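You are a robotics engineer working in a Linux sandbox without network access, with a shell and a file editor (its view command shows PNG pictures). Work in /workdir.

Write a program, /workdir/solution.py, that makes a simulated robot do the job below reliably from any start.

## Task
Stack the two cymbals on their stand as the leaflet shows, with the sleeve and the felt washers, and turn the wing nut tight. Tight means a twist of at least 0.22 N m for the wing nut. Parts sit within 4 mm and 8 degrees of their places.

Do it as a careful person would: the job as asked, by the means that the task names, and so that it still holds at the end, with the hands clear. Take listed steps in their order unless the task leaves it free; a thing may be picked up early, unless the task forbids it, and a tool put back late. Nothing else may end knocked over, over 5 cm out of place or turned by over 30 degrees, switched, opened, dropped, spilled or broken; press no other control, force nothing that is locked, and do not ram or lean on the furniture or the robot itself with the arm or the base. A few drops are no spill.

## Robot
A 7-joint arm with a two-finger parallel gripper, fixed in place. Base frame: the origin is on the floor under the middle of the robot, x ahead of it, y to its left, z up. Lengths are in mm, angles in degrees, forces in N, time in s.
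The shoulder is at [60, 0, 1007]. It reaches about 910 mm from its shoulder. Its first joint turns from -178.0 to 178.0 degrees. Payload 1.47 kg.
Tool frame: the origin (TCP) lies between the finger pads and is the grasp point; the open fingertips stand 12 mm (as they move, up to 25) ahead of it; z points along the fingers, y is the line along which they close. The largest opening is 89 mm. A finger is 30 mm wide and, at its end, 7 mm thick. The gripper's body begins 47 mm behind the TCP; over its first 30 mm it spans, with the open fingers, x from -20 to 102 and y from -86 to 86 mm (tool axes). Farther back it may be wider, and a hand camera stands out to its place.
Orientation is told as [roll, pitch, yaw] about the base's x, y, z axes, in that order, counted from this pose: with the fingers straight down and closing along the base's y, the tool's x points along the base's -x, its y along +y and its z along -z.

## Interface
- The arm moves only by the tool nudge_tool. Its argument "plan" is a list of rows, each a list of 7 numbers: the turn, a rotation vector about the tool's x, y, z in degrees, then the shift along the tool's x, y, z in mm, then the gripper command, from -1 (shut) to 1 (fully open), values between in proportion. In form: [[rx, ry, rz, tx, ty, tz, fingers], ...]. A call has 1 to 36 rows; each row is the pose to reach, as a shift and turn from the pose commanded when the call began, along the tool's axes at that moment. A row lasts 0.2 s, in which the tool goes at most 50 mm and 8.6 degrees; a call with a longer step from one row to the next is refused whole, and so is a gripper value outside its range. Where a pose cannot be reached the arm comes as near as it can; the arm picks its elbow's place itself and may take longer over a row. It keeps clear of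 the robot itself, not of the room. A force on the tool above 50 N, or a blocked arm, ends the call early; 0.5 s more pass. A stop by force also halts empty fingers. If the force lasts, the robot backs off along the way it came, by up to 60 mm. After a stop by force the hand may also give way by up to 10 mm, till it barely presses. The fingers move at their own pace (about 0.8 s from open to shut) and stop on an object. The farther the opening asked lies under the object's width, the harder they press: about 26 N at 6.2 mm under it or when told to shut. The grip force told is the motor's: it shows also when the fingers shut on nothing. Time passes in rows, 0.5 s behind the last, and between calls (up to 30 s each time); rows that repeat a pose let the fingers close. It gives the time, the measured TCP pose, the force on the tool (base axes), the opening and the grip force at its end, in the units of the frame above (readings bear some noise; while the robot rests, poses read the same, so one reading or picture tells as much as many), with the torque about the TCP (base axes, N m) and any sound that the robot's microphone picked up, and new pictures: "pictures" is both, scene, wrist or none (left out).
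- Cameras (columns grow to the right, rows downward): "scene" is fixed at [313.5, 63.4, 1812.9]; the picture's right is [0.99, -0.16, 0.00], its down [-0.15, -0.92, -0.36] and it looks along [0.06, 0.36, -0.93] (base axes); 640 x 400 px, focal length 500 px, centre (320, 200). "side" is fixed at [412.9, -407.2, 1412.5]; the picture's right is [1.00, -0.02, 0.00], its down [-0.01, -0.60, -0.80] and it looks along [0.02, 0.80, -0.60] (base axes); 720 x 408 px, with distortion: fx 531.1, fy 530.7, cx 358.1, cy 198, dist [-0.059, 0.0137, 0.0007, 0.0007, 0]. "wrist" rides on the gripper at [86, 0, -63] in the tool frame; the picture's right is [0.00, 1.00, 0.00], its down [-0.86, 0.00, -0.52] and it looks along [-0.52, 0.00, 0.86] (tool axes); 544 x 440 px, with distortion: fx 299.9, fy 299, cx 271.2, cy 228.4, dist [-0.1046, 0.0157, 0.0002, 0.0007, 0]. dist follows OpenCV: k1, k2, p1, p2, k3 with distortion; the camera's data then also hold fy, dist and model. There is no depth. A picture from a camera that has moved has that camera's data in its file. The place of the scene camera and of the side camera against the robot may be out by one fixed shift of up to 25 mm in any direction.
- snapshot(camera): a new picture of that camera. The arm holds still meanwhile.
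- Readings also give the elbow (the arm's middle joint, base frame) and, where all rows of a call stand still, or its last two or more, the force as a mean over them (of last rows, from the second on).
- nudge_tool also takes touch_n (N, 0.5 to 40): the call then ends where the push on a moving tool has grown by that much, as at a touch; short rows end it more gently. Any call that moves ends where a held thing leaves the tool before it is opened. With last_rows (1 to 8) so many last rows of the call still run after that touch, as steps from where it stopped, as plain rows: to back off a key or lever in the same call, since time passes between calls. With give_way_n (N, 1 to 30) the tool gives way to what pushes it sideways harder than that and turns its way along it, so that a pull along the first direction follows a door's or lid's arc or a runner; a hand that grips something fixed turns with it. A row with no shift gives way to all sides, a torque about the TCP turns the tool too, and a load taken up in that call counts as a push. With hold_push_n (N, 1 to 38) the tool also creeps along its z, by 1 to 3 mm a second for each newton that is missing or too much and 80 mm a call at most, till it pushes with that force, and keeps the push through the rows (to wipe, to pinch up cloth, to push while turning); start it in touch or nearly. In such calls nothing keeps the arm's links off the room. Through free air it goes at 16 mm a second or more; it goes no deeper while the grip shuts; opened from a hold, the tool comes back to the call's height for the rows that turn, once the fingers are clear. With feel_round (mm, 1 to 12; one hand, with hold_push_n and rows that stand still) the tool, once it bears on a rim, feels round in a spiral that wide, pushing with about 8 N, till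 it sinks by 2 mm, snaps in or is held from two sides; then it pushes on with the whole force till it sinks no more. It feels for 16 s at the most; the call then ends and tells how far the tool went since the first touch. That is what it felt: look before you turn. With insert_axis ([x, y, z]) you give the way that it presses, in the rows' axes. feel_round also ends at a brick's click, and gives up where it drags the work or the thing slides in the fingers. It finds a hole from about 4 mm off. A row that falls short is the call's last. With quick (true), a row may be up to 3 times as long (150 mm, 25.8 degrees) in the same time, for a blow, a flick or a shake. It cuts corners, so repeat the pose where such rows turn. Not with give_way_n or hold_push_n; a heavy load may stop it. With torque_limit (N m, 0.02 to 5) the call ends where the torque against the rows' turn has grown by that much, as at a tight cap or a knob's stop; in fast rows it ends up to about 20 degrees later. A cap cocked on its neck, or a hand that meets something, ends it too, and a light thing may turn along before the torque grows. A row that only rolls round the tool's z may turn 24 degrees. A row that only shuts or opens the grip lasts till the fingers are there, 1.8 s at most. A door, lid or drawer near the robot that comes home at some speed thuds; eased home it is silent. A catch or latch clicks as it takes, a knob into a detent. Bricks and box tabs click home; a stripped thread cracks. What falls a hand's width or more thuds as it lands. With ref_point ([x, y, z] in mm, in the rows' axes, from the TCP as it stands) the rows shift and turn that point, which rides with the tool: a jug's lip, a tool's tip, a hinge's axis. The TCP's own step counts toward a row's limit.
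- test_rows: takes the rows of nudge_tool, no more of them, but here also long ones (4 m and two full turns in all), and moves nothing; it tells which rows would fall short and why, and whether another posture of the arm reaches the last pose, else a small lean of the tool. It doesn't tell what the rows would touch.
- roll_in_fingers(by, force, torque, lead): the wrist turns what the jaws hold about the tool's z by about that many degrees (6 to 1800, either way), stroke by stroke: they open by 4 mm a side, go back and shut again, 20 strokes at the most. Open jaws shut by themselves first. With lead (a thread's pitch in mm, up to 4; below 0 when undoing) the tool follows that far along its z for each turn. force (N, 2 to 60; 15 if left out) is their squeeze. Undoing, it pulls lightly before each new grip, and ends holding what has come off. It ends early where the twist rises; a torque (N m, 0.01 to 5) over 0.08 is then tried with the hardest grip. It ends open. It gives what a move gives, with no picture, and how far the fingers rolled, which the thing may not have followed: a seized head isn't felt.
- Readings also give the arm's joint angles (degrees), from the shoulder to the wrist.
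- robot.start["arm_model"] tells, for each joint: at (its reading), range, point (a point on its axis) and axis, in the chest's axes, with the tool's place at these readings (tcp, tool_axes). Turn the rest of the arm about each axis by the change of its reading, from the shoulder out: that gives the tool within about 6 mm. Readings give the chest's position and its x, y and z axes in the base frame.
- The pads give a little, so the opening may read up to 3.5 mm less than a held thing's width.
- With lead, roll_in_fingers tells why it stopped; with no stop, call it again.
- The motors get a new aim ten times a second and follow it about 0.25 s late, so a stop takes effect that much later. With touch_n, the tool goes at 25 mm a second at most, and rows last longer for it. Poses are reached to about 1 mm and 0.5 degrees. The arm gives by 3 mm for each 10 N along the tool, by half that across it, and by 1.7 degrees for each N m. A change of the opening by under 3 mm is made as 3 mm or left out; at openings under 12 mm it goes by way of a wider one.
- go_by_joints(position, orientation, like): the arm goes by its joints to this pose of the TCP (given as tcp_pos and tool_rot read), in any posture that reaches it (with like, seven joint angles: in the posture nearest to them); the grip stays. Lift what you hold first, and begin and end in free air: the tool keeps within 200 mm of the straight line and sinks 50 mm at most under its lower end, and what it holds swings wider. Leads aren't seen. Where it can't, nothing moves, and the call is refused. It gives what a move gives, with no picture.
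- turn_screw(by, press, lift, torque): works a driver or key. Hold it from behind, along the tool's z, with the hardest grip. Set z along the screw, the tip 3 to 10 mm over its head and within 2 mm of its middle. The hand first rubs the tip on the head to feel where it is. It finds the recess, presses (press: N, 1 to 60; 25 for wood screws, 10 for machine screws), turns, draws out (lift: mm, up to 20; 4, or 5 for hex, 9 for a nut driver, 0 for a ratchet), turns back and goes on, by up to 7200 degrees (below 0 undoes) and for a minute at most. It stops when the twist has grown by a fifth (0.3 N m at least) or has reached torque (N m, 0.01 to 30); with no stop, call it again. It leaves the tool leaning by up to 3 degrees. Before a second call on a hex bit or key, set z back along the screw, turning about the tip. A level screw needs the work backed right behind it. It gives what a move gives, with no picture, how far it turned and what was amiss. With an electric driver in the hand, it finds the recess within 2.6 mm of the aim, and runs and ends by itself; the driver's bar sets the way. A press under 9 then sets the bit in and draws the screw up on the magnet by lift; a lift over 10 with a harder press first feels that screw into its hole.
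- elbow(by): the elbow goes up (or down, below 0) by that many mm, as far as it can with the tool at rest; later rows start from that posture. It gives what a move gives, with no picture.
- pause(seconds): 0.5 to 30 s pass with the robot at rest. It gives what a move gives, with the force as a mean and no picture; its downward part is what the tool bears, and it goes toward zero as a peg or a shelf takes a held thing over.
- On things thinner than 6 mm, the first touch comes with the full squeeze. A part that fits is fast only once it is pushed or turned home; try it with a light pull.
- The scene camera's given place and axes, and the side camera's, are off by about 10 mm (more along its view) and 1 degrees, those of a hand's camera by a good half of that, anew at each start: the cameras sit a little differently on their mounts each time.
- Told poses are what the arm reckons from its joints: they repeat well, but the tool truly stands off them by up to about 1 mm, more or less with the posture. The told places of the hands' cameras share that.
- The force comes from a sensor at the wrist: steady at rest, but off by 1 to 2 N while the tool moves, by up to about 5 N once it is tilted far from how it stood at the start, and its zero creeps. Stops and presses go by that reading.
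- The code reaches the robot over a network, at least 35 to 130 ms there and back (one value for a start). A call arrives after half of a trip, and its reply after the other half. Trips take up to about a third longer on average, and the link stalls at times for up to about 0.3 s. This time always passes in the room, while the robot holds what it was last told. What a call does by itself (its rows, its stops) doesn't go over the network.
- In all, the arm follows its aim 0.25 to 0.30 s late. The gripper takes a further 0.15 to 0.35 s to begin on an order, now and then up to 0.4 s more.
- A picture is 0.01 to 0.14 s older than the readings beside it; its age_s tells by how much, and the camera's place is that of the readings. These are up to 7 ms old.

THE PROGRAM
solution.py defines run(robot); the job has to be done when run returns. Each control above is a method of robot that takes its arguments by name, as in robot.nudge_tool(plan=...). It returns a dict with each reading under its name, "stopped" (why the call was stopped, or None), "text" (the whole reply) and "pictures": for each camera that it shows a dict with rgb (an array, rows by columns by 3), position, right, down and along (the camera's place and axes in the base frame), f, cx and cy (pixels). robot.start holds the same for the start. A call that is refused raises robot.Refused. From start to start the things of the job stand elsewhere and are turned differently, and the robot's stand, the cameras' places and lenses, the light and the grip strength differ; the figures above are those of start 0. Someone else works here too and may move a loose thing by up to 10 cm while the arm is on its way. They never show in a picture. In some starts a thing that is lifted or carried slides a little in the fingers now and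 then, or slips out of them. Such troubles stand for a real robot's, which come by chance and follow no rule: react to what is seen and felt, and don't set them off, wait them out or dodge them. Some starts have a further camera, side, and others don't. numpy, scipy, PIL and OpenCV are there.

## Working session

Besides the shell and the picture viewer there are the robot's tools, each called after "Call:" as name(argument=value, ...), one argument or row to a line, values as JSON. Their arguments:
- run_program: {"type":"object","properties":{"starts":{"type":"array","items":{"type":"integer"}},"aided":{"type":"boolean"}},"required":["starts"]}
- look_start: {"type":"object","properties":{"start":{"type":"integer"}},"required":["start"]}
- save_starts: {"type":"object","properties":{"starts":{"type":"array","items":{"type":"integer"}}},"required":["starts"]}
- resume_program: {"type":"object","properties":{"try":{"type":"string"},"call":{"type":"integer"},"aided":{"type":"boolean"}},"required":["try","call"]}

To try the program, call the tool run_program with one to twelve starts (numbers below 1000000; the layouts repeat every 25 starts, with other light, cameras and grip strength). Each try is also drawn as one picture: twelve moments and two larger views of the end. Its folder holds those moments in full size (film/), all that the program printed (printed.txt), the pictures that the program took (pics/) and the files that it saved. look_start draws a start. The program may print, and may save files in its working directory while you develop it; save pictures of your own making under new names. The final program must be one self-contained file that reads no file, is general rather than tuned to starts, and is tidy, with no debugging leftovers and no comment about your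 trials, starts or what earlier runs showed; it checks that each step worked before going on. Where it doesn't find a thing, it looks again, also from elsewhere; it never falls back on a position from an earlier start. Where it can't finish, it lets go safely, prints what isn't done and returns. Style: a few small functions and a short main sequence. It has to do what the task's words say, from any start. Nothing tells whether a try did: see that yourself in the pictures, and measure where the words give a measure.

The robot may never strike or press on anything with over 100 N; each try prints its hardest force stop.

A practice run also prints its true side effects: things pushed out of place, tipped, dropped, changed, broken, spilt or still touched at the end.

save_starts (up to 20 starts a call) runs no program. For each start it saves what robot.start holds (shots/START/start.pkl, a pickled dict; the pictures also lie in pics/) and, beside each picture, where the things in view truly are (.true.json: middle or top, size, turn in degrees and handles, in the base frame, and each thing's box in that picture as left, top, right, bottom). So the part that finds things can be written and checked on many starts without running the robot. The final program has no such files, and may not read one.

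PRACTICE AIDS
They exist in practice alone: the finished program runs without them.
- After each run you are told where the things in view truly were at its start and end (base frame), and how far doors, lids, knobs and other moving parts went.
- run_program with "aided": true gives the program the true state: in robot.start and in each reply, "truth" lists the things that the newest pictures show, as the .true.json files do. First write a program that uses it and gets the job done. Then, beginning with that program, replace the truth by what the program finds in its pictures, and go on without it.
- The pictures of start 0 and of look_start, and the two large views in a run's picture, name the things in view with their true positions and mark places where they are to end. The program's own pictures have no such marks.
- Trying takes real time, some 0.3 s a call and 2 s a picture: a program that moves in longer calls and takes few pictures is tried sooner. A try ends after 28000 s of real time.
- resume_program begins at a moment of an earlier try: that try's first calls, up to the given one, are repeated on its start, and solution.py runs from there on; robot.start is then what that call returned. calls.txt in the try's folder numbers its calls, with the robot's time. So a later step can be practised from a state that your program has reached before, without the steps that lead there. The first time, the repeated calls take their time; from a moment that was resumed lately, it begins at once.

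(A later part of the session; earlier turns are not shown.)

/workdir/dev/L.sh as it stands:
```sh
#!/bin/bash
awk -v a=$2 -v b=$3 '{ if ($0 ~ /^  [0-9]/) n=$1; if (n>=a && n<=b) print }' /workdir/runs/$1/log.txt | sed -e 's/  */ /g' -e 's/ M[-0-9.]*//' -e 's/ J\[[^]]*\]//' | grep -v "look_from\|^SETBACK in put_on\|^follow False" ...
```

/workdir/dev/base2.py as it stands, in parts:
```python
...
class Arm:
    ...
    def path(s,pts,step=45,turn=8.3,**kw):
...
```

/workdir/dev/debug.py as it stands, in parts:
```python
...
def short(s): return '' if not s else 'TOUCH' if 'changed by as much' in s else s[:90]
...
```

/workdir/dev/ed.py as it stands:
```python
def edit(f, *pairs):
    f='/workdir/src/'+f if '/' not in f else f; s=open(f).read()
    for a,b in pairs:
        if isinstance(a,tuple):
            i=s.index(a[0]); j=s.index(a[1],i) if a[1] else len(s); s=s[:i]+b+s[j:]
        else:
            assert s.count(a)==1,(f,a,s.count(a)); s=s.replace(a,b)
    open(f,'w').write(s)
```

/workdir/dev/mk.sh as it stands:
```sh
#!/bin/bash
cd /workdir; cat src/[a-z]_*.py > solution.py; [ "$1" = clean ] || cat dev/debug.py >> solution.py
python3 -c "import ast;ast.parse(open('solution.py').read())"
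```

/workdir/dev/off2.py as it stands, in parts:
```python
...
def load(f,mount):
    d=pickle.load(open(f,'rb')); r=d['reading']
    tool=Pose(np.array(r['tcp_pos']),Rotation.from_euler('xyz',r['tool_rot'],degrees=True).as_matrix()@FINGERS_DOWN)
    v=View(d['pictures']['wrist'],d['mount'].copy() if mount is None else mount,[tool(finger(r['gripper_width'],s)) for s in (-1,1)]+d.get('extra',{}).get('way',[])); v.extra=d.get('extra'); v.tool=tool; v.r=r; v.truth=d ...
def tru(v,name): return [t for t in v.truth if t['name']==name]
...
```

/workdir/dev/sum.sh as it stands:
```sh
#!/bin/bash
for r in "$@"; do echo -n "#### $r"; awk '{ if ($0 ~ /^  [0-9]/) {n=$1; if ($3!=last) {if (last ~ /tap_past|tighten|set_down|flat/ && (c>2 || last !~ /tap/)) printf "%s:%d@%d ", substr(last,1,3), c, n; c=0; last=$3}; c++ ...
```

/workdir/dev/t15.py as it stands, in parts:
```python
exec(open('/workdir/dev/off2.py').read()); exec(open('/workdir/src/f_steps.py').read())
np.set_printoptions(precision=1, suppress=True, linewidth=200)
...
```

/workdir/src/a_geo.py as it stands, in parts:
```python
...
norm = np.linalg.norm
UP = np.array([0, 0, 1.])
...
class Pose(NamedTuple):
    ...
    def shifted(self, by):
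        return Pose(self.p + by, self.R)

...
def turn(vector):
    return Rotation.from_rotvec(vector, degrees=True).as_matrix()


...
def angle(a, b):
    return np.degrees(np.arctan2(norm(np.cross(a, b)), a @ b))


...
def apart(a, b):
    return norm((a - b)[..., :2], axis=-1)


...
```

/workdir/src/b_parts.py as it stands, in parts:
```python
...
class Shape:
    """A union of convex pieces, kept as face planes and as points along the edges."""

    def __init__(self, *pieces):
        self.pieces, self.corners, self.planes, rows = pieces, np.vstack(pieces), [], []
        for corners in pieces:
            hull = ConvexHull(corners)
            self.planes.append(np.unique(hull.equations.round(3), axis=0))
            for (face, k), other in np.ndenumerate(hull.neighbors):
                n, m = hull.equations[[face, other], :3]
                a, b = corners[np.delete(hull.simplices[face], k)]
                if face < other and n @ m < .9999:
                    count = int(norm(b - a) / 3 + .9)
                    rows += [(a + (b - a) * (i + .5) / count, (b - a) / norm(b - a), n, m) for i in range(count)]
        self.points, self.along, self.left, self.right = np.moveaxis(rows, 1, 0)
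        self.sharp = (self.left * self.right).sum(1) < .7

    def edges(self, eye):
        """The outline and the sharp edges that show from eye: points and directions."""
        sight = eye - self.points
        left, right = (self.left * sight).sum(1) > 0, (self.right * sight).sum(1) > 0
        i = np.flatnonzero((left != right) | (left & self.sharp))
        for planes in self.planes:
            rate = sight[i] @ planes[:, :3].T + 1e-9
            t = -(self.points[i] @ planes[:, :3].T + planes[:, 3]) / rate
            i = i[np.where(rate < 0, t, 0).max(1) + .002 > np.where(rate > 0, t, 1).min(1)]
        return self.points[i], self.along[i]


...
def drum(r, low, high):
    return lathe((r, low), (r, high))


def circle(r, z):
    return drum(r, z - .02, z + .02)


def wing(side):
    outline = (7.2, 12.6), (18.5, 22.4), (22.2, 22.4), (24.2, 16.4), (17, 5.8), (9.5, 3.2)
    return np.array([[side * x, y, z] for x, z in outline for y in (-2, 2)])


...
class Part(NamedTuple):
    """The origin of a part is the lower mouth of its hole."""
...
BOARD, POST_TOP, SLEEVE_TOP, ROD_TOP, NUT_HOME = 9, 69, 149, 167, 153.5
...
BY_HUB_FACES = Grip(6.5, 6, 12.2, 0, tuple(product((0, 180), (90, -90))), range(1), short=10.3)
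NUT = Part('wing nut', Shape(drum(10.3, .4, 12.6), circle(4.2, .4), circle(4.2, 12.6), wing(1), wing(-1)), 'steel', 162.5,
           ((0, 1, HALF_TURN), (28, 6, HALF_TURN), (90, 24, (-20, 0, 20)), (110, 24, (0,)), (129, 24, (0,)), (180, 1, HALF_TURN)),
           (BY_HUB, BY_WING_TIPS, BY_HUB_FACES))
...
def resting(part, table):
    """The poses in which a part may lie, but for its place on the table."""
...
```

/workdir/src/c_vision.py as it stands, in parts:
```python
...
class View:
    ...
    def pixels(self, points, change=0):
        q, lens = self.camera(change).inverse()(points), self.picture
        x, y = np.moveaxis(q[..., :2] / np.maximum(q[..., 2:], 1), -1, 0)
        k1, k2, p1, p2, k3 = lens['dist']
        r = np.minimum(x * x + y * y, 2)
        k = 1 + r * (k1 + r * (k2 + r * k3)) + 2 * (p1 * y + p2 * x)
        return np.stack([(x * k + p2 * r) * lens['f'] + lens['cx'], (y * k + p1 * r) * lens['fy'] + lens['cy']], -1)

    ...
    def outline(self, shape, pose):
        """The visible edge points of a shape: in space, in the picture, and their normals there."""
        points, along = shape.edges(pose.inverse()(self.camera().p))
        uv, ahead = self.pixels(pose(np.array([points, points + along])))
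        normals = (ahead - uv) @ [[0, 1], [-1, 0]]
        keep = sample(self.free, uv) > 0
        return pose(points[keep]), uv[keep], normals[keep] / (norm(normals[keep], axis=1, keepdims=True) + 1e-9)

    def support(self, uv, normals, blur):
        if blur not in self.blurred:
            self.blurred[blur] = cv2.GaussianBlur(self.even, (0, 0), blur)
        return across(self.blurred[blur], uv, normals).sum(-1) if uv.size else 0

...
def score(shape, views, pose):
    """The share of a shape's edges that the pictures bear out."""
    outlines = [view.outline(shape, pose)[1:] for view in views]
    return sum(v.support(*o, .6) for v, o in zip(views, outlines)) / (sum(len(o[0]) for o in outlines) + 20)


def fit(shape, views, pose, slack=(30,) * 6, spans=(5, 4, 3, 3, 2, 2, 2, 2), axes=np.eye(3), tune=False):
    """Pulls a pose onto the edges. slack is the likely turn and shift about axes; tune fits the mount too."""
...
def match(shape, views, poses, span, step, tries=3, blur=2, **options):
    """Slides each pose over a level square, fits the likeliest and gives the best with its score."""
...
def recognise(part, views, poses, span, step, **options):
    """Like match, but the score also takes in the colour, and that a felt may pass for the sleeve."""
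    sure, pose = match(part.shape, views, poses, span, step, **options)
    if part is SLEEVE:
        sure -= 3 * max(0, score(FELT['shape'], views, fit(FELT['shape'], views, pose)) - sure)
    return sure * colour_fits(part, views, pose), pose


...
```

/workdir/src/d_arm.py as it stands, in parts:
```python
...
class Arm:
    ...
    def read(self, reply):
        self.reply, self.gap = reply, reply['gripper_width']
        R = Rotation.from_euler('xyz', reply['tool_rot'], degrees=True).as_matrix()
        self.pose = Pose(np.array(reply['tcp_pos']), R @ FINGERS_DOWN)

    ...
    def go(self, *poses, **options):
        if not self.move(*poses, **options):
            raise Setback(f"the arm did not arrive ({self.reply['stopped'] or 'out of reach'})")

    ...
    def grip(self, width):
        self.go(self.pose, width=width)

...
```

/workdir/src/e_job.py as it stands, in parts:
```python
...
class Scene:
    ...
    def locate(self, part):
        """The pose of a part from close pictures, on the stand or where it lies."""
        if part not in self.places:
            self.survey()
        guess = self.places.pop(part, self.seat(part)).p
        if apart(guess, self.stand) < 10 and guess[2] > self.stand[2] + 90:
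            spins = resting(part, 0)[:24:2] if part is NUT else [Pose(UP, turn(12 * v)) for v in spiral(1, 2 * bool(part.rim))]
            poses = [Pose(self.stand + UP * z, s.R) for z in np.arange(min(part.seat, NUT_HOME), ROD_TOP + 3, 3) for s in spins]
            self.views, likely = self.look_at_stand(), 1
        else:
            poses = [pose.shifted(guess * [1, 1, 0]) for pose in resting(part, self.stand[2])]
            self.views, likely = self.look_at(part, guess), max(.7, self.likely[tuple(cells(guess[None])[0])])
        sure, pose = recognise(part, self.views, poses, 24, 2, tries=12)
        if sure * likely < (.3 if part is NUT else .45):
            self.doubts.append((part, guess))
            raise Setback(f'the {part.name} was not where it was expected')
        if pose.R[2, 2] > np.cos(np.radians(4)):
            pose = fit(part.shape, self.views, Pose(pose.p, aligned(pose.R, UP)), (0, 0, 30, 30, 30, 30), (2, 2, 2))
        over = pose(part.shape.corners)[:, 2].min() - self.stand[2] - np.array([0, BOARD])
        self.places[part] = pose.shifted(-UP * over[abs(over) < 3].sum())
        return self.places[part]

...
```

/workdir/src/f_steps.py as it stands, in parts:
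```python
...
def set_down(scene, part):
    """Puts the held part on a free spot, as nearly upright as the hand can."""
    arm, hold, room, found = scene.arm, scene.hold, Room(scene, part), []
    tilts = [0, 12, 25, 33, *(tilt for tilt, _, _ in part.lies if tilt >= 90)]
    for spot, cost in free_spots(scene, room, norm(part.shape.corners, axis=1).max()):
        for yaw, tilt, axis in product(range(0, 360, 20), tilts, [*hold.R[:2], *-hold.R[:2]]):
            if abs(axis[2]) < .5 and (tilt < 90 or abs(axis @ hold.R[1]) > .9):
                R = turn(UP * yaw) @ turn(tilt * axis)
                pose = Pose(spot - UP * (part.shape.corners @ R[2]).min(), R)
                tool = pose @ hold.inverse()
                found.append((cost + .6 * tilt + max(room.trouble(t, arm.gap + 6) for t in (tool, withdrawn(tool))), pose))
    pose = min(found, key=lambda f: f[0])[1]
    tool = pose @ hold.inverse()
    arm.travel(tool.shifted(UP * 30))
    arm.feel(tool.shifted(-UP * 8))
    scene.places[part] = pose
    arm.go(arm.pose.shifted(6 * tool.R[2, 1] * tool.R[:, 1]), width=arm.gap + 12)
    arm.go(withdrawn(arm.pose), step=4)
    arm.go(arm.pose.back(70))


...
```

View /workdir/dev/v.png

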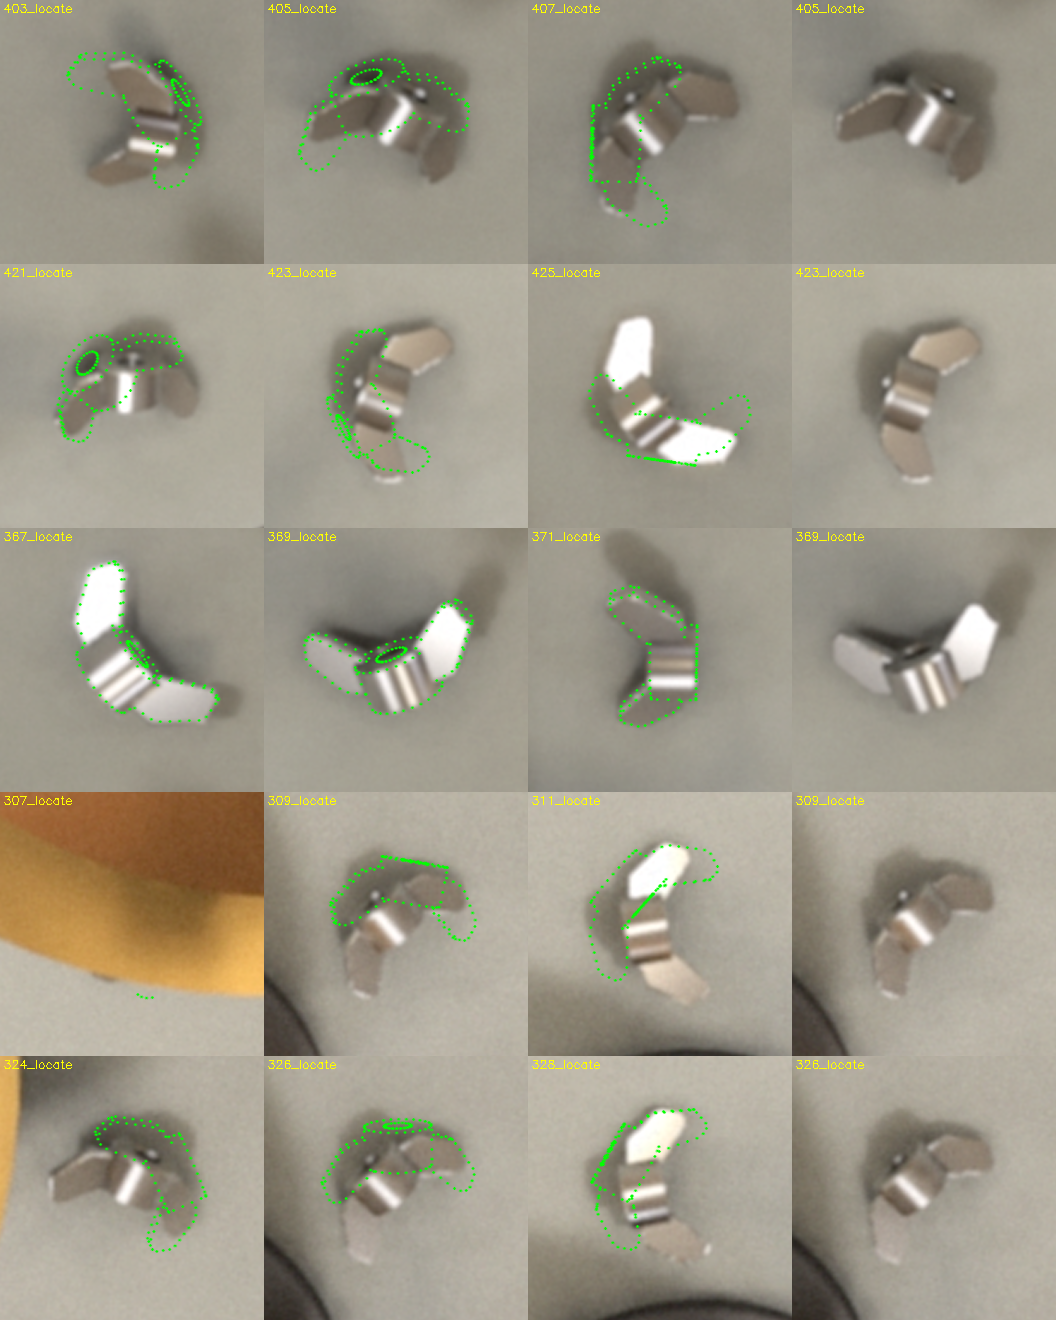

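```bash
cd /workdir && cat > dev/t19.py <<'E'
# collect nut view triples with truth, and a reference pose found near the truth
exec(open('/workdir/dev/off2.py').read())
C=pickle.load(open('/tmp/nuts.pkl','rb')) if os.path.exists('/tmp/nuts.pkl') else {}
for d in sorted(glob.glob('/workdir/runs/02[3-9]_*')+glob.glob('/workdir/runs/0[3-9]*')):
    fs=sorted(glob.glob(d+'/*locate.pkl')); seen=0
    for i in range(0,len(fs)-2,3):
        key=d[-12:]+':'+os.path.basename(fs[i])[:3]
        if key in C: seen+=1; continue
        e=pickle.load(open(fs[i+1],'rb'))
        if e.get('extra',{}).get('part')!='wing nut': continue
        t=[t for t in e.get('truth') or [] if t['name']=='wing nut']
        if not t or t[0]['centre'][2]>800: continue
        t=t[0]; c=np.array(t['centre'])
        if apart(np.array(e['reading']['tcp_pos']),c)>90 or t['tilt']<60 and seen>=1 or seen>=5: continue
        seen+=1
        vs=[load(f,None) for f in fs[i:i+3]]
        P=[]
        for yaw in range(0,360,10):
            for spin in ((-20,0,20) if 60<t['tilt']<170 else range(0,180,15)):
                R=turn(UP*yaw)@turn([t['tilt'],0,0])@turn(UP*spin); P.append(Pose(c-R@(UP*11.5),R))
            if t['tilt']<3: break
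        s,p=match(NUT.shape,vs,P,1,1,tries=8,blur=1,spans=(2,2,2,2),slack=(5,5,5,1,1,1))
        C[key]=(fs[i:i+3],t,tuple(p),s); print(key,t['tilt'],round(s,2),(p(UP*11.5)-c).round(1),flush=True)
pickle.dump(C,open('/tmp/nuts.pkl','wb'))
E
python3 dev/t19.py | awk '$2>60' | cut -c1-70 | paste - - 
```

```text
023_start106:287 90 0.35 [ 1.2  0.3 -0.2]	023_start106:340 90 0.44 [1.2 1.2 0.9]
023_start106:365 90 0.34 [0.9 1.5 0.4]	025_start106:251 90 0.42 [1.2 0.9 0.8]
025_start106:263 90 0.41 [1.2 0.5 0.9]	025_start106:275 90 0.38 [0.7 0.4 0.8]
025_start106:287 90 0.4 [1.1 1.1 0.6]	025_start106:299 90 0.39 [1.1 1.  0.6]
025_start118:334 129 0.46 [-1.1 -0.2  1.1]	025_start118:342 129 0.44 [-1.2 -0.2  1. ]
025_start118:350 129 0.46 [-1.1 -0.2  1.3]	025_start118:358 129 0.47 [-1.1 -0.2  1.2]
025_start118:368 129 0.45 [-1.2 -0.2  1. ]	025_start131:257 90 0.41 [-0.2  1.2  1. ]
025_start131:269 90 0.39 [-0.4  1.2  0.9]	025_start131:281 90 0.4 [-0.9  1.3  0.7]
025_start131:293 90 0.42 [-0.6  1.3  1. ]	025_start131:305 90 0.43 [-0.6  1.3  1. ]
025_start143:251 129 0.49 [-0.9  0.8  0.8]	025_start143:259 129 0.47 [-0.9  0.7  1.2]
025_start143:267 129 0.49 [-1.   0.8  1.1]	025_start143:275 129 0.48 [-1.   0.8  1. ]
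025_start143:283 129 0.49 [-0.9  0.8  1.1]	026_start131:012 90 0.42 [-0.8  1.4  0.7]
026_start131:026 90 0.38 [0.  1.1 0.3]	026_start131:038 90 0.39 [0.6 0.8 0.8]
026_start131:050 90 0.39 [0.  0.6 0.8]	026_start131:066 90 0.43 [0.2 0.6 0.7]
027_start131:012 90 0.42 [-0.3  1.1  1. ]	027_start131:031 129 0.45 [0.2 1.2 0.8]
027_start131:050 90 0.44 [-0.5  0.7  1.1]	028_start143:012 129 0.49 [-0.9  0.7  1.1]
028_start143:031 90 0.41 [-0.6  0.1  0.6]	029_start218:281 129 0.51 [-1.   0.3  0.8]
029_start218:300 90 0.4 [-0.6 -0.   0.3]	031_start206:295 90 0.44 [0.6 1.  0.2]
031_start206:314 90 0.41 [0.1 0.7 0.3]	034_start231:319 90 0.31 [0.8 0.1 0.1]
034_start233:307 90 0.29 [ 0.7 -1.1 -0.7]	034_start233:324 90 0.29 [0.4 0.2 0.7]
034_start233:340 90 0.32 [-0.8  0.4  1.3]	034_start236:346 129 0.51 [0.4 1.4 0.5]
034_start236:367 90 0.39 [-0.1  1.5  0.5]	034_start236:386 129 0.45 [0.5 1.9 0.2]
034_start236:403 90 0.27 [0.2 0.9 0. ]	
```

```bash
cd /workdir && cat > dev/t20.py <<'E'
exec(open('/workdir/dev/off2.py').read())
from multiprocessing import Pool
C=pickle.load(open('/tmp/nuts.pkl','rb'))
mode=sys.argv[1]
exec(open('/tmp/var.py').read())
def one(key):
    fs,t,ref,s0=C[key]; ref=Pose(*ref); vs=[load(f,None) for f in fs]
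    g=np.array(t['centre'])*[1,1,0]+np.random.default_rng(1).uniform(-8,8,3)*[1,1,0]
    s,p=rec(vs,g); e=norm(p(UP*11.5)-t['centre']); a=angle(p.R[:,2],ref.R[:,2])
    return key,t['tilt'],s,e,a
def false(fs):
    vs=[load(f,None) for f in fs]; tl=vs[1].tool; k=(750-tl.p[2])/tl.R[2,2]; g=(tl.p+k*tl.R[:,2])*[1,1,0]
    if any(apart(np.array(t['centre']),g)<45 for t in tru(vs[1],'wing nut')): return 0
    return rec(vs,g)[0]
keys=[k for k in C if C[k][1]['tilt']>60 and (k[-7:-4] in('233','236','231','218','206') or k.startswith(('023','027')))]+[k for k in C if C[k][1]['tilt']<60][::5]
fs=[f for f in sorted(glob.glob('/workdir/runs/034_start236/*locate.pkl')) if int(os.path.basename(f)[:3])>430]
with Pool(2) as P:
    R=P.map(one,keys); F=P.map(false,[fs[i:i+3] for i in range(0,len(fs)-2,3)])
print(mode,'lying',' '.join(f'{s:.2f}'+(f'!{e:.0f}/{a:.0f}' if e>3 or a>8 else '') for k,t,s,e,a in R if t>60))
print(' upright',' '.join(f'{s:.2f}'+(f'!{e:.0f}/{a:.0f}' if e>3 or a>8 else '') for k,t,s,e,a in R if t<60))
print(' false',np.round(F,2), 'mean err',np.mean([[e,a] for k,t,s,e,a in R if e<3 and a<8],0).round(2))
E
cat > /tmp/var.py <<'E'
import copy
S=copy.deepcopy(NUT.shape)
streak=(abs(S.along[:,2])>.999)&(norm(S.points[:,:2],axis=1)>10)&(norm(S.points[:,:2],axis=1)<10.4)
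S.sharp=S.sharp|streak
def match2(shape, look, views, poses, span, step, tries=3, blur=2, **options):
    shifts = np.mgrid[-span:span + .1:step, -span:span + .1:step, 0:1].reshape(3, -1).T
    found = []
    for pose in poses:
        total, count = np.zeros(len(shifts)), 20
        for view in views:
            points, _, normals = view.outline(look, pose)
            k = len(points) // 60 + 1
            total += k * view.support(view.pixels(points[::k] + shifts[:, None]), normals[::k], blur)
            count += len(points)
        found.append((total.max() / count, pose.shifted(shifts[total.argmax()])))
    fits = [fit(shape, views, pose, **options) for _, pose in sorted(found, key=lambda f: -f[0])[:tries]]
    return max(((score(look, views, pose), pose) for pose in fits), key=lambda f: f[0])
def rec(vs,g):
    P=[q.shifted(g) for q in resting(NUT,740.3)]
    if mode=='a': return match(NUT.shape,vs,P,24,2,tries=12)
    if mode=='b': return match(S,vs,P,24,2,tries=12)
    if mode=='c': return match2(NUT.shape,S,vs,P,24,2,tries=12)
E
for m in a b c; do python3 dev/t20.py $m; done
```

```text
a lying 0.37 0.43 0.34 0.44 0.44 0.42 0.51 0.42 0.44 0.42 0.33 0.32!10/44 0.31 0.31 0.51 0.41 0.47 0.23!11/39
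 upright 0.52 0.48 0.53 0.53 0.49 0.44 0.57 0.52 0.49
 false [0.12 0.27 0.15 0.18 0.17 0.21 0.33 0.19 0.   0.21 0.33 0.21 0.17 0.2
 0.31 0.22 0.26] mean err [1.49 1.74]
b lying 0.40 0.45 0.40!2/12 0.45 0.40 0.46 0.45 0.47 0.44 0.45 0.35 0.36!1/11 0.34!2/8 0.38 0.51 0.43 0.40 0.31
 upright 0.44 0.36 0.46 0.41 0.38 0.34 0.44 0.41 0.37
 false [0.09 0.2  0.12 0.13 0.17 0.12 0.24 0.14 0.   0.15 0.15 0.14 0.16 0.13
 0.21 0.16 0.21] mean err [1.34 1.96]
c lying 0.41 0.45 0.40!2/12 0.45 0.40 0.45 0.45 0.47 0.44 0.45 0.36 0.37!1/10 0.35 0.39 0.52 0.43 0.40 0.32
 upright 0.44 0.36 0.46 0.41 0.38 0.34 0.44 0.41 0.38
 false [0.1  0.19 0.12 0.13 0.17 0.12 0.24 0.13 0.   0.15 0.16 0.13 0.12 0.12
 0.19 0.15 0.2 ] mean err [1.4  1.76]
```

```bash
cd /workdir && cat > /tmp/e.py <<'E'
import sys; sys.path.insert(0,'/workdir/dev')
from ed import edit
edit('b_parts.py',
('''along the edges."""

    def __init__(self, *pieces):''','''along the edges.

    On a polished thing even the slight edges count as sharp, since streaks of light run along them.
    """

    def __init__(self, *pieces, polished=False):'''),
("self.sharp = (self.left * self.right).sum(1) < .7","self.sharp = ((self.left * self.right).sum(1) < .7) | polished"),
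("""NUT = Part('wing nut', Shape(drum(10.3, .4, 12.6), circle(4.2, .4), circle(4.2, 12.6), wing(1), wing(-1)), 'steel', 162.5,
           ((0,""","""NUT = Part('wing nut', Shape(drum(10.3, .4, 12.6), circle(4.2, .4), circle(4.2, 12.6), wing(1), wing(-1), polished=True),
           'steel', 162.5,
           ((0,"""))
edit('e_job.py',("(.3 if part is NUT else .45)","(.26 if part is NUT else .45)"))
E
python3 /tmp/e.py; python3 dev/t20.py a
cat > dev/t21.py <<'E'
# nut on the stand, and empty stand: scores
exec(open('/workdir/dev/off2.py').read())
from multiprocessing import Pool
J=[]
for d in sorted(glob.glob('/workdir/runs/03[34]_*')):
    fs=sorted(glob.glob(d+'/*locate.pkl'))
    if '204' in d or '236' in d: continue
    J+=[(fs[-3:],1),(fs[-6:-3],1)][:1+len(J)%2]
    e=[i for i in range(0,len(fs)-2,3) if pickle.load(open(fs[i],'rb'))['extra']['part']=='second black felt']
    if len(J)%3==0: J.append((fs[e[-1]:e[-1]+3],0))
def one(j):
    vs=[load(f,None) for f in j[0]]; st=vs[0].extra['stand']
    poses=[Pose(st+UP*z,s.R) for z in np.arange(NUT_HOME,ROD_TOP+3,3) for s in resting(NUT,0)[:24:2]]
    s,p=recognise(NUT,vs,poses,24,2,tries=12); t=tru(vs[1],'wing nut')
    return j[1],round(s,2),(p(UP*11.5)-t[0]['centre']).round(1) if j[1] else p.p-st,round(angle(p.R[:,2],UP),1)
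with Pool(2) as P:
    R=P.map(one,J)
print([r[1] for r in R if r[0]],[r[1] for r in R if not r[0]]); E=np.array([[*r[2],r[3]] for r in R if r[0]]); print(E.mean(0).round(1),abs(E).max(0))
E
python3 dev/t21.py
```

```text
a lying 0.39 0.43 0.39!2/12 0.44 0.39 0.44 0.44 0.46 0.44 0.43 0.34 0.35!1/11 0.32 0.37 0.50 0.42 0.39 0.31
 upright 0.44 0.35 0.46 0.41 0.38 0.33 0.44 0.41 0.37
 false [0.09 0.2  0.11 0.15 0.15 0.11 0.22 0.12 0.   0.15 0.17 0.14 0.12 0.14
 0.21 0.16 0.2 ] mean err [1.37 2.31]
[np.float64(0.31), np.float64(0.36), np.float64(0.48), np.float64(0.34), np.float64(0.38), np.float64(0.45), np.float64(0.38), np.float64(0.46), np.float64(0.35), np.float64(0.39), np.float64(0.47), np.float64(0.33), np.float64(0.43), np.float64(0.37), np.float64(0.37), np.float64(0.47), np.float64(0.37), np.float64(0.43), np.float64(0.38), np.float64(0.39), np.float64(0.37), np.float64(0.37), np.float64(0.44), np.float64(0.33), np.float64(0.37), np.float64(0.42), np.float64(0.37), np.float64(0.45), np.float64(0.37), np.float64(0.38), np.float64(0.43), np.float64(0.37), np.float64(0.42), np.float64(0.35), np.float64(0.36), np.float64(0.41)] [np.float64(0.15), np.float64(0.14), np.float64(0.11), np.float64(0.12), np.float64(0.13), np.float64(0.14), np.float64(0.14)]
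[-0.2 -0.   0.6  0.8] [1.6 2.  1.2 3.5]
```

```bash
cd /workdir && cat > /tmp/e.py <<'E'
import sys; sys.path.insert(0,'/workdir/dev')
from ed import edit
edit('b_parts.py',
("On a polished thing even the slight edges count as sharp, since streaks of light run along them.","On a polished thing the slight edges show too when seen from the front, as streaks of light."),
("self.sharp = ((self.left * self.right).sum(1) < .7) | polished","self.least_facing = np.where((self.left * self.right).sum(1) < .7, 0, .65 if polished else 1)"),
("""        left, right = (self.left * sight).sum(1) > 0, (self.right * sight).sum(1) > 0
        i = np.flatnonzero((left != right) | (left & self.sharp))
""","""        left, right = (self.left * sight).sum(1), (self.right * sight).sum(1)
        i = np.flatnonzero((left * right < 0) | (left > self.least_facing * norm(sight, axis=1)))
"""))
E
python3 /tmp/e.py; sed -i '/^S=\|^streak=\|^S.sharp/d' /tmp/var.py; python3 dev/t20.py a; sed -i 's/round(s,2),(p/float(round(s,2)),(p/' dev/t21.py; python3 dev/t21.py
```

```text
a lying 0.40 0.45 0.40!2/12 0.46 0.42 0.46 0.50 0.47 0.46 0.46 0.35 0.36!1/11 0.33!2/9 0.37 0.51 0.43 0.43 0.33
 upright 0.50 0.48 0.52 0.52 0.49 0.43 0.57 0.52 0.48
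 false [0.1  0.22 0.11 0.13 0.12 0.15 0.24 0.15 0.   0.17 0.2  0.16 0.13 0.13
 0.22 0.17 0.2 ] mean err [1.32 1.93]
[0.38, 0.43, 0.53, 0.39, 0.42, 0.5, 0.43, 0.5, 0.4, 0.45, 0.52, 0.38, 0.47, 0.41, 0.42, 0.49, 0.43, 0.41, 0.45, 0.44, 0.45, 0.42, 0.5, 0.4, 0.45, 0.47, 0.43, 0.49, 0.43, 0.44, 0.49, 0.43, 0.48, 0.41, 0.42, 0.49] [0.13, 0.15, 0.13, 0.11, 0.13, 0.15, 0.12]
[-0.2 -0.   0.6  0.7] [1.6 2.  1.2 2.9]
```

```bash
cd /workdir && sed -i 's/(.26 if part is NUT/(.27 if part is NUT/' src/e_job.py; for f in runs/02[6-9]_*/log.txt runs/03*/log.txt; do awk -v f=$f '/^way width 12.2/{w=1} /^way width [^1]/{w=0} /^==/{if(s)print f, s; s=""} w&&/set_down/{ if (match($0,/tw\[[^]]*\]/)) tw=substr($0,RSTART,RLENGTH); match($0,/\] t[0-9]+ hand.*/); h=substr($0,RSTART+2); gsub(/ +/," ",h); n++; if (s=="") s=$1" "tw; sub(/hand /,"",h); s=s" | "h}' $f; done | cut -c6-220
```

```text
027_start131/log.txt 23 tw[57  4  7] | t42 [-1.8 -3.9 32.3] | t36 [-2.4 -4.1 31.1] | t129 [-1.4 -3.5 50.8] | t129 [ -1.8 -12.9 68.1] | t129 [ -1.7 -15.2 139.1]
027_start131/log.txt 61 tw[-57   2  -3] | t27 [-0.1 6.3 31.8] | t27 [ 0.2 6. 32. ] | t25 [ 2.6 0.4 31.5] | t0 [-0.7 6.1 45.8] | t0 [ -0.2 6.8 115.9]
028_start143/log.txt 42 tw[57 -4 -7] | t37 [ 0.6 -5. 32.3] | t37 [ 0.4 -4.9 32.1] | t34 [-0. 1.6 30.9] | t0 [-0.8 -3.1 43.9] | t0 [ -0.2 -3.8 114.1]
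029_start218/log.txt 311 tw[57 -4 -7] | t28 [ 0.5 -6.5 31. ] | t27 [ 0. -5.8 30.6] | t27 [ 0.8 -0.8 31.5] | t0 [ 1.4 -5.5 44.3] | t0 [ 1.3 -6. 114.3]
031_start206/log.txt 306 tw[54 23 43] | t42 [ 0.5 -4.3 30.4] | t39 [ 0.2 -4.1 29.6] | t90 [-3.7 -1.9 45.3] | t90 [ -4. -13.7 63.3] | t90 [ -4.7 -14. 133.3]
031_start206/log.txt 325 tw[57  5  9] | t37 [-1.2 -4.5 30.5] | t37 [-1.6 -4.8 29.9] | t41 [ 1.2 1. 31. ] | t0 [-1.1 -3.6 42.6] | t0 [ -0.5 -3.5 112.9]
034_start231/log.txt 330 tw[53 24 44] | t34 [ 0.7 -4.9 30.3] | t34 [-0.4 -5. 31.1] | t29 [-0.6 0.5 30. ] | t0 [-0.3 -4.4 43.1] | t0 [ 0.9 -4.5 112.7]
034_start233/log.txt 353 tw[ -25   68 -126] | t40 [-0. 4.3 31.6] | t40 [ 0.4 4.3 31.5] | t40 [ 0.3 4.1 31.2] | t42 [ 2.6 -1.3 31.9] | t0 [ 1.4 2.3 43.3] | t0 [ 1.3 2.5 113.8]
034_start236/log.txt 378 tw[57  5  9] | t39 [-1.3 -3.6 32.2] | t37 [-1.1 -4. 31. ] | t129 [-1.6 -3.8 51.5] | t129 [ -2.5 -15. 69.5] | t129 [ -1.9 -14.8 140.2]
```

```bash
cd /workdir && cat > /tmp/e.py <<'E'
import sys; sys.path.insert(0,'/workdir/dev')
from ed import edit
edit('f_steps.py',("""    arm.go(arm.pose.shifted(6 * tool.R[2, 1] * tool.R[:, 1]), width=arm.gap + 12)
""","""    arm.grip(arm.gap + 12 - 8 * abs(tool.R[2, 1]))
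"""))
E
python3 /tmp/e.py; dev/mk.sh; echo "034_start236 6" > dev/resume.txt
cat >> dev/debug.py <<'E'
if os.path.exists('/workdir/dev/short.txt'):
    def tighten(scene, pose): raise SystemExit
E
dev/mk.sh; touch dev/short.txt
```

```text
(no output)
```

Call:
resume_program(
  try="034_start236",
  call=401,
  aided=true,
)

```text
start 236: the program ran to its end; ended at 950 s after 57 calls; force stops 0; side effects: none; picture: runs/035_start236/film.png
truly, at the start (base frame, mm): cymbal stand middle [484.0, 438.0, 823.0], turned -53.0 degrees; cymbal sleeve middle [603.0, 264.0, 768.0], turned 35.0 degrees; red felt washer middle [191.0, 604.0, 755.0], turned -144.0 degrees; large cymbal middle [326.0, 674.0, 800.0], turned -50.0 degrees; black felt washer middle [183.0, 677.0, 755.0], turned 1.0 degrees; small cymbal middle [774.0, 263.0, 801.0], turned -47.0 degrees; black felt washer middle [136.0, 574.0, 752.0], turned 15.0 degrees; wing nut middle [650.0, 129.0, 761.0], turned -114.0 degrees
truly, at the end (base frame, mm): cymbal stand middle [484.0, 438.0, 823.0], turned -53.0 degrees; cymbal sleeve middle [484.0, 439.0, 867.0], turned 38.0 degrees; red felt washer middle [484.0, 438.0, 861.0], turned -171.0 degrees; large cymbal middle [484.0, 438.0, 858.0], turned -50.0 degrees; black felt washer middle [483.0, 439.0, 889.0], turned -50.0 degrees; small cymbal middle [484.0, 439.0, 873.0], turned 1.0 degrees; black felt washer middle [484.0, 439.0, 875.0], turned 30.0 degrees; wing nut middle [484.0, 438.0, 913.0], turned -64.0 degrees; cymbal leaflet middle [712.0, 674.0, 873.0], turned -46.0 degrees; cymbal board middle [734.0, 226.0, 779.0], turned -47.0 degrees; felt board middle [291.0, 645.0, 779.0], turned -50.0 degrees
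```

Call:
resume_program(
  try="034_start236",
  call=364,
  aided=true,
)

```text
start 236: the program ran to its end; ended at 876 s after 70 calls; force stops 0; side effects: none; picture: runs/036_start236/film.png
truly, at the start (base frame, mm): cymbal stand middle [484.0, 438.0, 823.0], turned -53.0 degrees; cymbal sleeve middle [603.0, 264.0, 768.0], turned 35.0 degrees; red felt washer middle [191.0, 604.0, 755.0], turned -144.0 degrees; large cymbal middle [326.0, 674.0, 800.0], turned -50.0 degrees; black felt washer middle [183.0, 677.0, 755.0], turned 1.0 degrees; small cymbal middle [774.0, 263.0, 801.0], turned -47.0 degrees; black felt washer middle [136.0, 574.0, 752.0], turned 15.0 degrees; wing nut middle [650.0, 129.0, 761.0], turned -114.0 degrees
truly, at the end (base frame, mm): cymbal stand middle [484.0, 438.0, 823.0], turned -53.0 degrees; cymbal sleeve middle [484.0, 438.0, 867.0], turned 29.0 degrees; red felt washer middle [485.0, 437.0, 861.0], turned 180.0 degrees; large cymbal middle [485.0, 437.0, 858.0], turned -59.0 degrees; black felt washer middle [484.0, 438.0, 889.0], turned -58.0 degrees; small cymbal middle [484.0, 437.0, 873.0], turned -7.0 degrees; black felt washer middle [484.0, 437.0, 875.0], turned 27.0 degrees; wing nut middle [484.0, 438.0, 913.0], turned -43.0 degrees; cymbal leaflet middle [712.0, 674.0, 873.0], turned -46.0 degrees; cymbal board middle [734.0, 226.0, 779.0], turned -47.0 degrees; felt board middle [291.0, 645.0, 779.0], turned -50.0 degrees
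```

```bash
cd /workdir && dev/sum.sh 035_start236 036_start236; dev/L.sh 035_start236 0 30 170 | grep "set_down\|located"; dev/L.sh 036_start236 0 30 170 | grep "set_down\|located"; dev/L.sh 034_start233 283 362 170 | grep -v "attempt\|untwist"
```

```text
#### 035_start236
wing: r.32 set:6@29 r.51 [-0.4 0.1 15.7] r.48 
#### 036_start236
wing: r.43 set:5@32 r.49 [-0.4 -0.5 16.7] tap:12@62 r.54 
located wing nut [491.3 270.7 751. ] err [0.3 1.4 0.9] tilt 90.4/90 roll -19
 23 875s set_down [489.8 222.5 883.1] tw[ -29 65 -119] F[0.2, -0.6, 0.3] w12.9/27.7 | [497.0, 249.0, 871.0] t32 hand [ 2.4 4.8 29.5]
 24 876s set_down [490.3 222.4 796.9] tw[ -28 65 -119] F[0.2, -0.5, 0.4] w12.9/28.2 | [498.0, 249.0, 785.0] t33 hand [ 1.9 5.2 29.6]
 25 879s set_down [489.9 224.3 767.4] tw[ -28 65 -119] F[1.0, -0.2, 1.3] w12.9/27.8 TOUCH | [497.0, 251.0, 755.0] t32 hand [ 2.5 4.6 29.8]
 26 881s set_down [489.8 223.7 767.9] tw[ -29 65 -119] F[0.2, -0.1, 3.1] w18.5/0.1 | [497.0, 249.0, 755.0] t31 hand [ 1.9 3.5 29. ]
 27 883s set_down [482.5 204. 767.9] tw[ -28 65 -121] F[1.1, -0.4, 3.0] w18.5/0.1 | [495.0, 241.0, 752.0] t0 hand [ 1. 7.9 41.4]
 28 884s set_down [461.7 148.3 805.8] tw[ -25 68 -125] F[0.3, -0.3, 0.6] w18.5/0.0 | [495.0, 241.0, 752.0] t0 hand [ 0.1 8.1 111.9]
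located wing nut [517.8 272.4 752.1] err [-1. 1.7 1.3] tilt 94.0/90 roll -20
 27 790s set_down [486.4 249. 797.4] tw[57 5 9] F[0.1, -0.8, 0.3] w13.3/27.6 | [477.0, 276.0, 782.0] t46 hand [ 0.5 -2.7 32.4]
 28 793s set_down [486.9 250.4 771.1] tw[57 5 9] F[0.4, -0.8, 0.8] w13.3/27.9 TOUCH | [477.0, 278.0, 756.0] t44 hand [ 0.2 -3.3 32.8]
 29 795s set_down [487. 250.4 771.1] tw[57 5 9] F[0.4, -0.7, 0.6] w18.9/0.1 | [478.0, 275.0, 755.0] t35 hand [-0.1 -0.8 30.7]
 30 797s set_down [494.3 229.7 771. ] tw[57 4 7] F[0.2, -0.8, 0.6] w18.9/0.2 | [481.0, 267.0, 752.0] t0 hand [ 0.2 -5.7 43.5]
 283 548s pick_small [642.5 86.9 788.2] tw[ 0 0 25] F[0.0, -0.1, -0.8] w20.7/25.1 | [643.0, 86.0, 773.0] t1 hand [ 0.6 0.7 15.2]
 284 549s pick_small [641.6 86.2 846.5] tw[ 0 0 25] F[-0.3, 0.0, -0.5] w20.7/24.3 | [642.0, 86.0, 831.0] t1 hand [ 0.5 0.2 15.5]
 285 552s hover_over_rod [ 633.7 194.3 1009.6] tw[ 0 0 -27] F[0.1, -0.4, -0.4] w0.0/20.4 stopped in row 12: the held thing left the tool; the commanded pose is now the me
== wing nut
recognise 0.14 [577.9 385.5 896.3] tilt 1.2
SETBACK in locate the wing nut was not where it was expected
== wing nut
survey wing nu[604. 262. 729.]
recognise 0.34 [601.9 239.5 748. ] tilt 76.8
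located wing nut [601.9 239.5 750. ] err [ 6.2 -7.5 2.6] tilt 76.8/90 roll -10
way width 12.2 off axis 90
 314 613s pick_small [603.7 216.4 847. ] tw[ 15 6 -28] F[-0.4, 0.1, -0.1] w21.5/0.0 | [587.0, 254.0, 750.0] t90 hand [ 1. -13.7 104.5]
 315 614s pick_small [602.5 221.1 828.1] tw[ 15 6 -28] F[-0.3, 0.2, -0.1] w21.5/0.1 | [587.0, 254.0, 750.0] t90 hand [ 1.7 -14. 85. ]
 316 618s pick_small [599.3 235. 781. ] tw[ 15 6 -27] F[-0.2, -0.3, 0.2] w21.5/0.0 TOUCH | [587.0, 254.0, 750.0] t90 hand [ 1.2 -13.8 35.8]
 317 620s pick_small [599.3 235. 780.9] tw[ 15 6 -27] F[-0.3, -0.1, -0.3] w0.0/19.9 | [587.0, 254.0, 750.0] t90 hand [ 1.2 -13.9 35.7]
 318 621s pick_small [599.3 235. 781. ] tw[ 15 6 -27] F[-0.3, -0.1, -0.3] w0.0/20.5 | [587.0, 254.0, 750.0] t90 hand [ 1.2 -13.8 35.8]
 319 622s pick_small [599.3 235. 781. ] tw[ 15 6 -27] F[-0.4, -0.1, -0.3] w20.7/0.0 | [586.0, 254.0, 750.0] t90 hand [ 0.6 -14.6 35.8]
 320 624s pick_small [603.6 216.1 847. ] tw[ 15 6 -28] F[0.1, 0.0, -0.3] w20.7/0.0 | [586.0, 254.0, 750.0] t90 hand [ 0.9 -14.5 104.6]
== wing nut
recognise 0.32 [598.4 256.5 753. ] tilt 97.4
located wing nut [598.4 256.5 751.9] err [ 1.3 -0. 0.4] tilt 97.4/90 roll -8
way width 12.2 off axis 90
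 329 642s pick_small [550.6 231.2 838. ] tw[ 27 19 101] F[-0.3, -0.2, -0.5] w21.1/0.1 | [586.0, 254.0, 750.0] t90 hand [-1.4 5.4 97.4]
 330 643s pick_small [559.2 237. 821.1] tw[ 27 19 101] F[0.0, 0.0, -0.4] w21.1/0.0 | [586.0, 254.0, 750.0] t90 hand [ 0.2 6.7 77.6]
 331 647s pick_small [580. 248.3 777.6] tw[ 27 18 101] F[-0.8, 0.4, 1.2] w20.7/0.0 | [587.0, 254.0, 750.0] t91 hand [ 0.3 5.6 28.5]
 332 648s pick_small [580. 247.7 779.5] tw[ 27 18 101] F[-1.0, -0.5, 3.8] w0.0/19.6 | [592.0, 258.0, 750.0] t90 hand [-2.6 1.4 33.3]
 333 649s pick_small [580. 247.7 779.5] tw[ 27 18 101] F[-1.3, -0.5, 3.6] w0.0/19.9 | [592.0, 258.0, 750.0] t90 hand [-2.6 1.4 33.3]
 334 651s pick_small [579.7 247.7 779.6] tw[ 27 18 101] F[-0.1, -0.1, -0.3] w20.7/0.1 | [595.0, 259.0, 750.0] t90 hand [-2.8 -1.7 35. ]
 335 652s pick_small [550.1 232.3 835.1] tw[ 27 19 101] F[-0.3, -0.1, -0.4] w20.7/0.1 | [595.0, 259.0, 750.0] t90 hand [-2.8 -4.5 99.7]
== wing nut
recognise 0.36 [607.1 260.2 754.1] tilt 102.0
located wing nut [607.1 260.2 752.7] err [ 1. -0.3 0.3] tilt 102.0/90 roll -13
way width 12.2 off axis 90
 347 685s pick_small [618.4 240. 847.3] tw[ 6 -16 102] F[-0.5, 0.0, -0.5] w21.1/0.0 | [595.0, 259.0, 750.0] t90 hand [ 0. 6.1 101.7]
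 348 686s pick_small [614.2 244.4 828.6] tw[ 6 -16 102] F[-0.7, 0.0, -0.1] w21.1/0.1 | [595.0, 259.0, 750.0] t90 hand [-0.4 5.2 82. ]
 349 690s pick_small [606.6 253.2 780.1] tw[ 6 -16 103] F[-0.7, 0.0, -0.1] w21.1/0.0 | [595.0, 259.0, 750.0] t90 hand [-0.9 6.2 32.2]
 350 692s pick_small [606.6 253.1 780.2] tw[ 6 -16 103] F[-0.6, 0.1, -0.2] w13.3/24.8 | [597.0, 259.0, 750.0] t90 hand [-0.5 4. 32. ]
 351 694s pick_small [608.6 251. 791.6] tw[ 6 -16 102] F[-0.5, -0.2, -0.9] w13.3/24.6 | [599.0, 257.0, 761.0] t90 hand [-0.5 4. 32.4]
 352 695s pick_small [617.4 239.8 848.3] tw[ 6 -16 101] F[-0.3, 0.1, -0.8] w13.3/24.6 | [608.0, 245.0, 818.0] t90 hand [ 0. 4.3 31.9]
 353 705s set_down [578.1 188.9 881.6] tw[ -25 68 -126] F[-0.7, 0.3, -1.0] w13.3/24.5 | [588.0, 216.0, 868.0] t40 hand [-0. 4.3 31.6]
 354 706s set_down [579.5 184.9 796.6] tw[ -25 68 -126] F[-0.2, -0.2, -0.9] w13.3/24.3 | [589.0, 212.0, 783.0] t40 hand [ 0.4 4.3 31.5]
 355 709s set_down [579.5 186.2 769.6] tw[ -25 68 -126] F[0.0, -0.3, -0.1] w13.3/24.5 TOUCH | [589.0, 213.0, 756.0] t40 hand [ 0.3 4.1 31.2]
 356 710s set_down [579.5 189.7 773.5] tw[ -25 68 -125] F[-0.3, -0.1, -0.5] w25.5/0.1 | [586.0, 215.0, 755.0] t42 hand [ 2.6 -1.3 31.9]
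 357 712s set_down [573.4 169.3 773.7] tw[ -24 69 -127] F[-0.2, 0.1, -0.4] w25.5/0.0 | [585.0, 205.0, 752.0] t0 hand [ 1.4 2.3 43.3]
 358 714s set_down [553.1 113.7 812. ] tw[ -21 71 -132] F[-0.3, 0.2, -0.6] w25.5/0.0 | [585.0, 205.0, 752.0] t0 hand [ 1.3 2.5 113.8]
== wing nut
```

```bash
cd /workdir && rm dev/resume.txt dev/short.txt; du -sh runs; df -h /workdir | tail -1
```

```text
7.3G	runs
/dev/vda        252G  9.0G   73G  12% /
```

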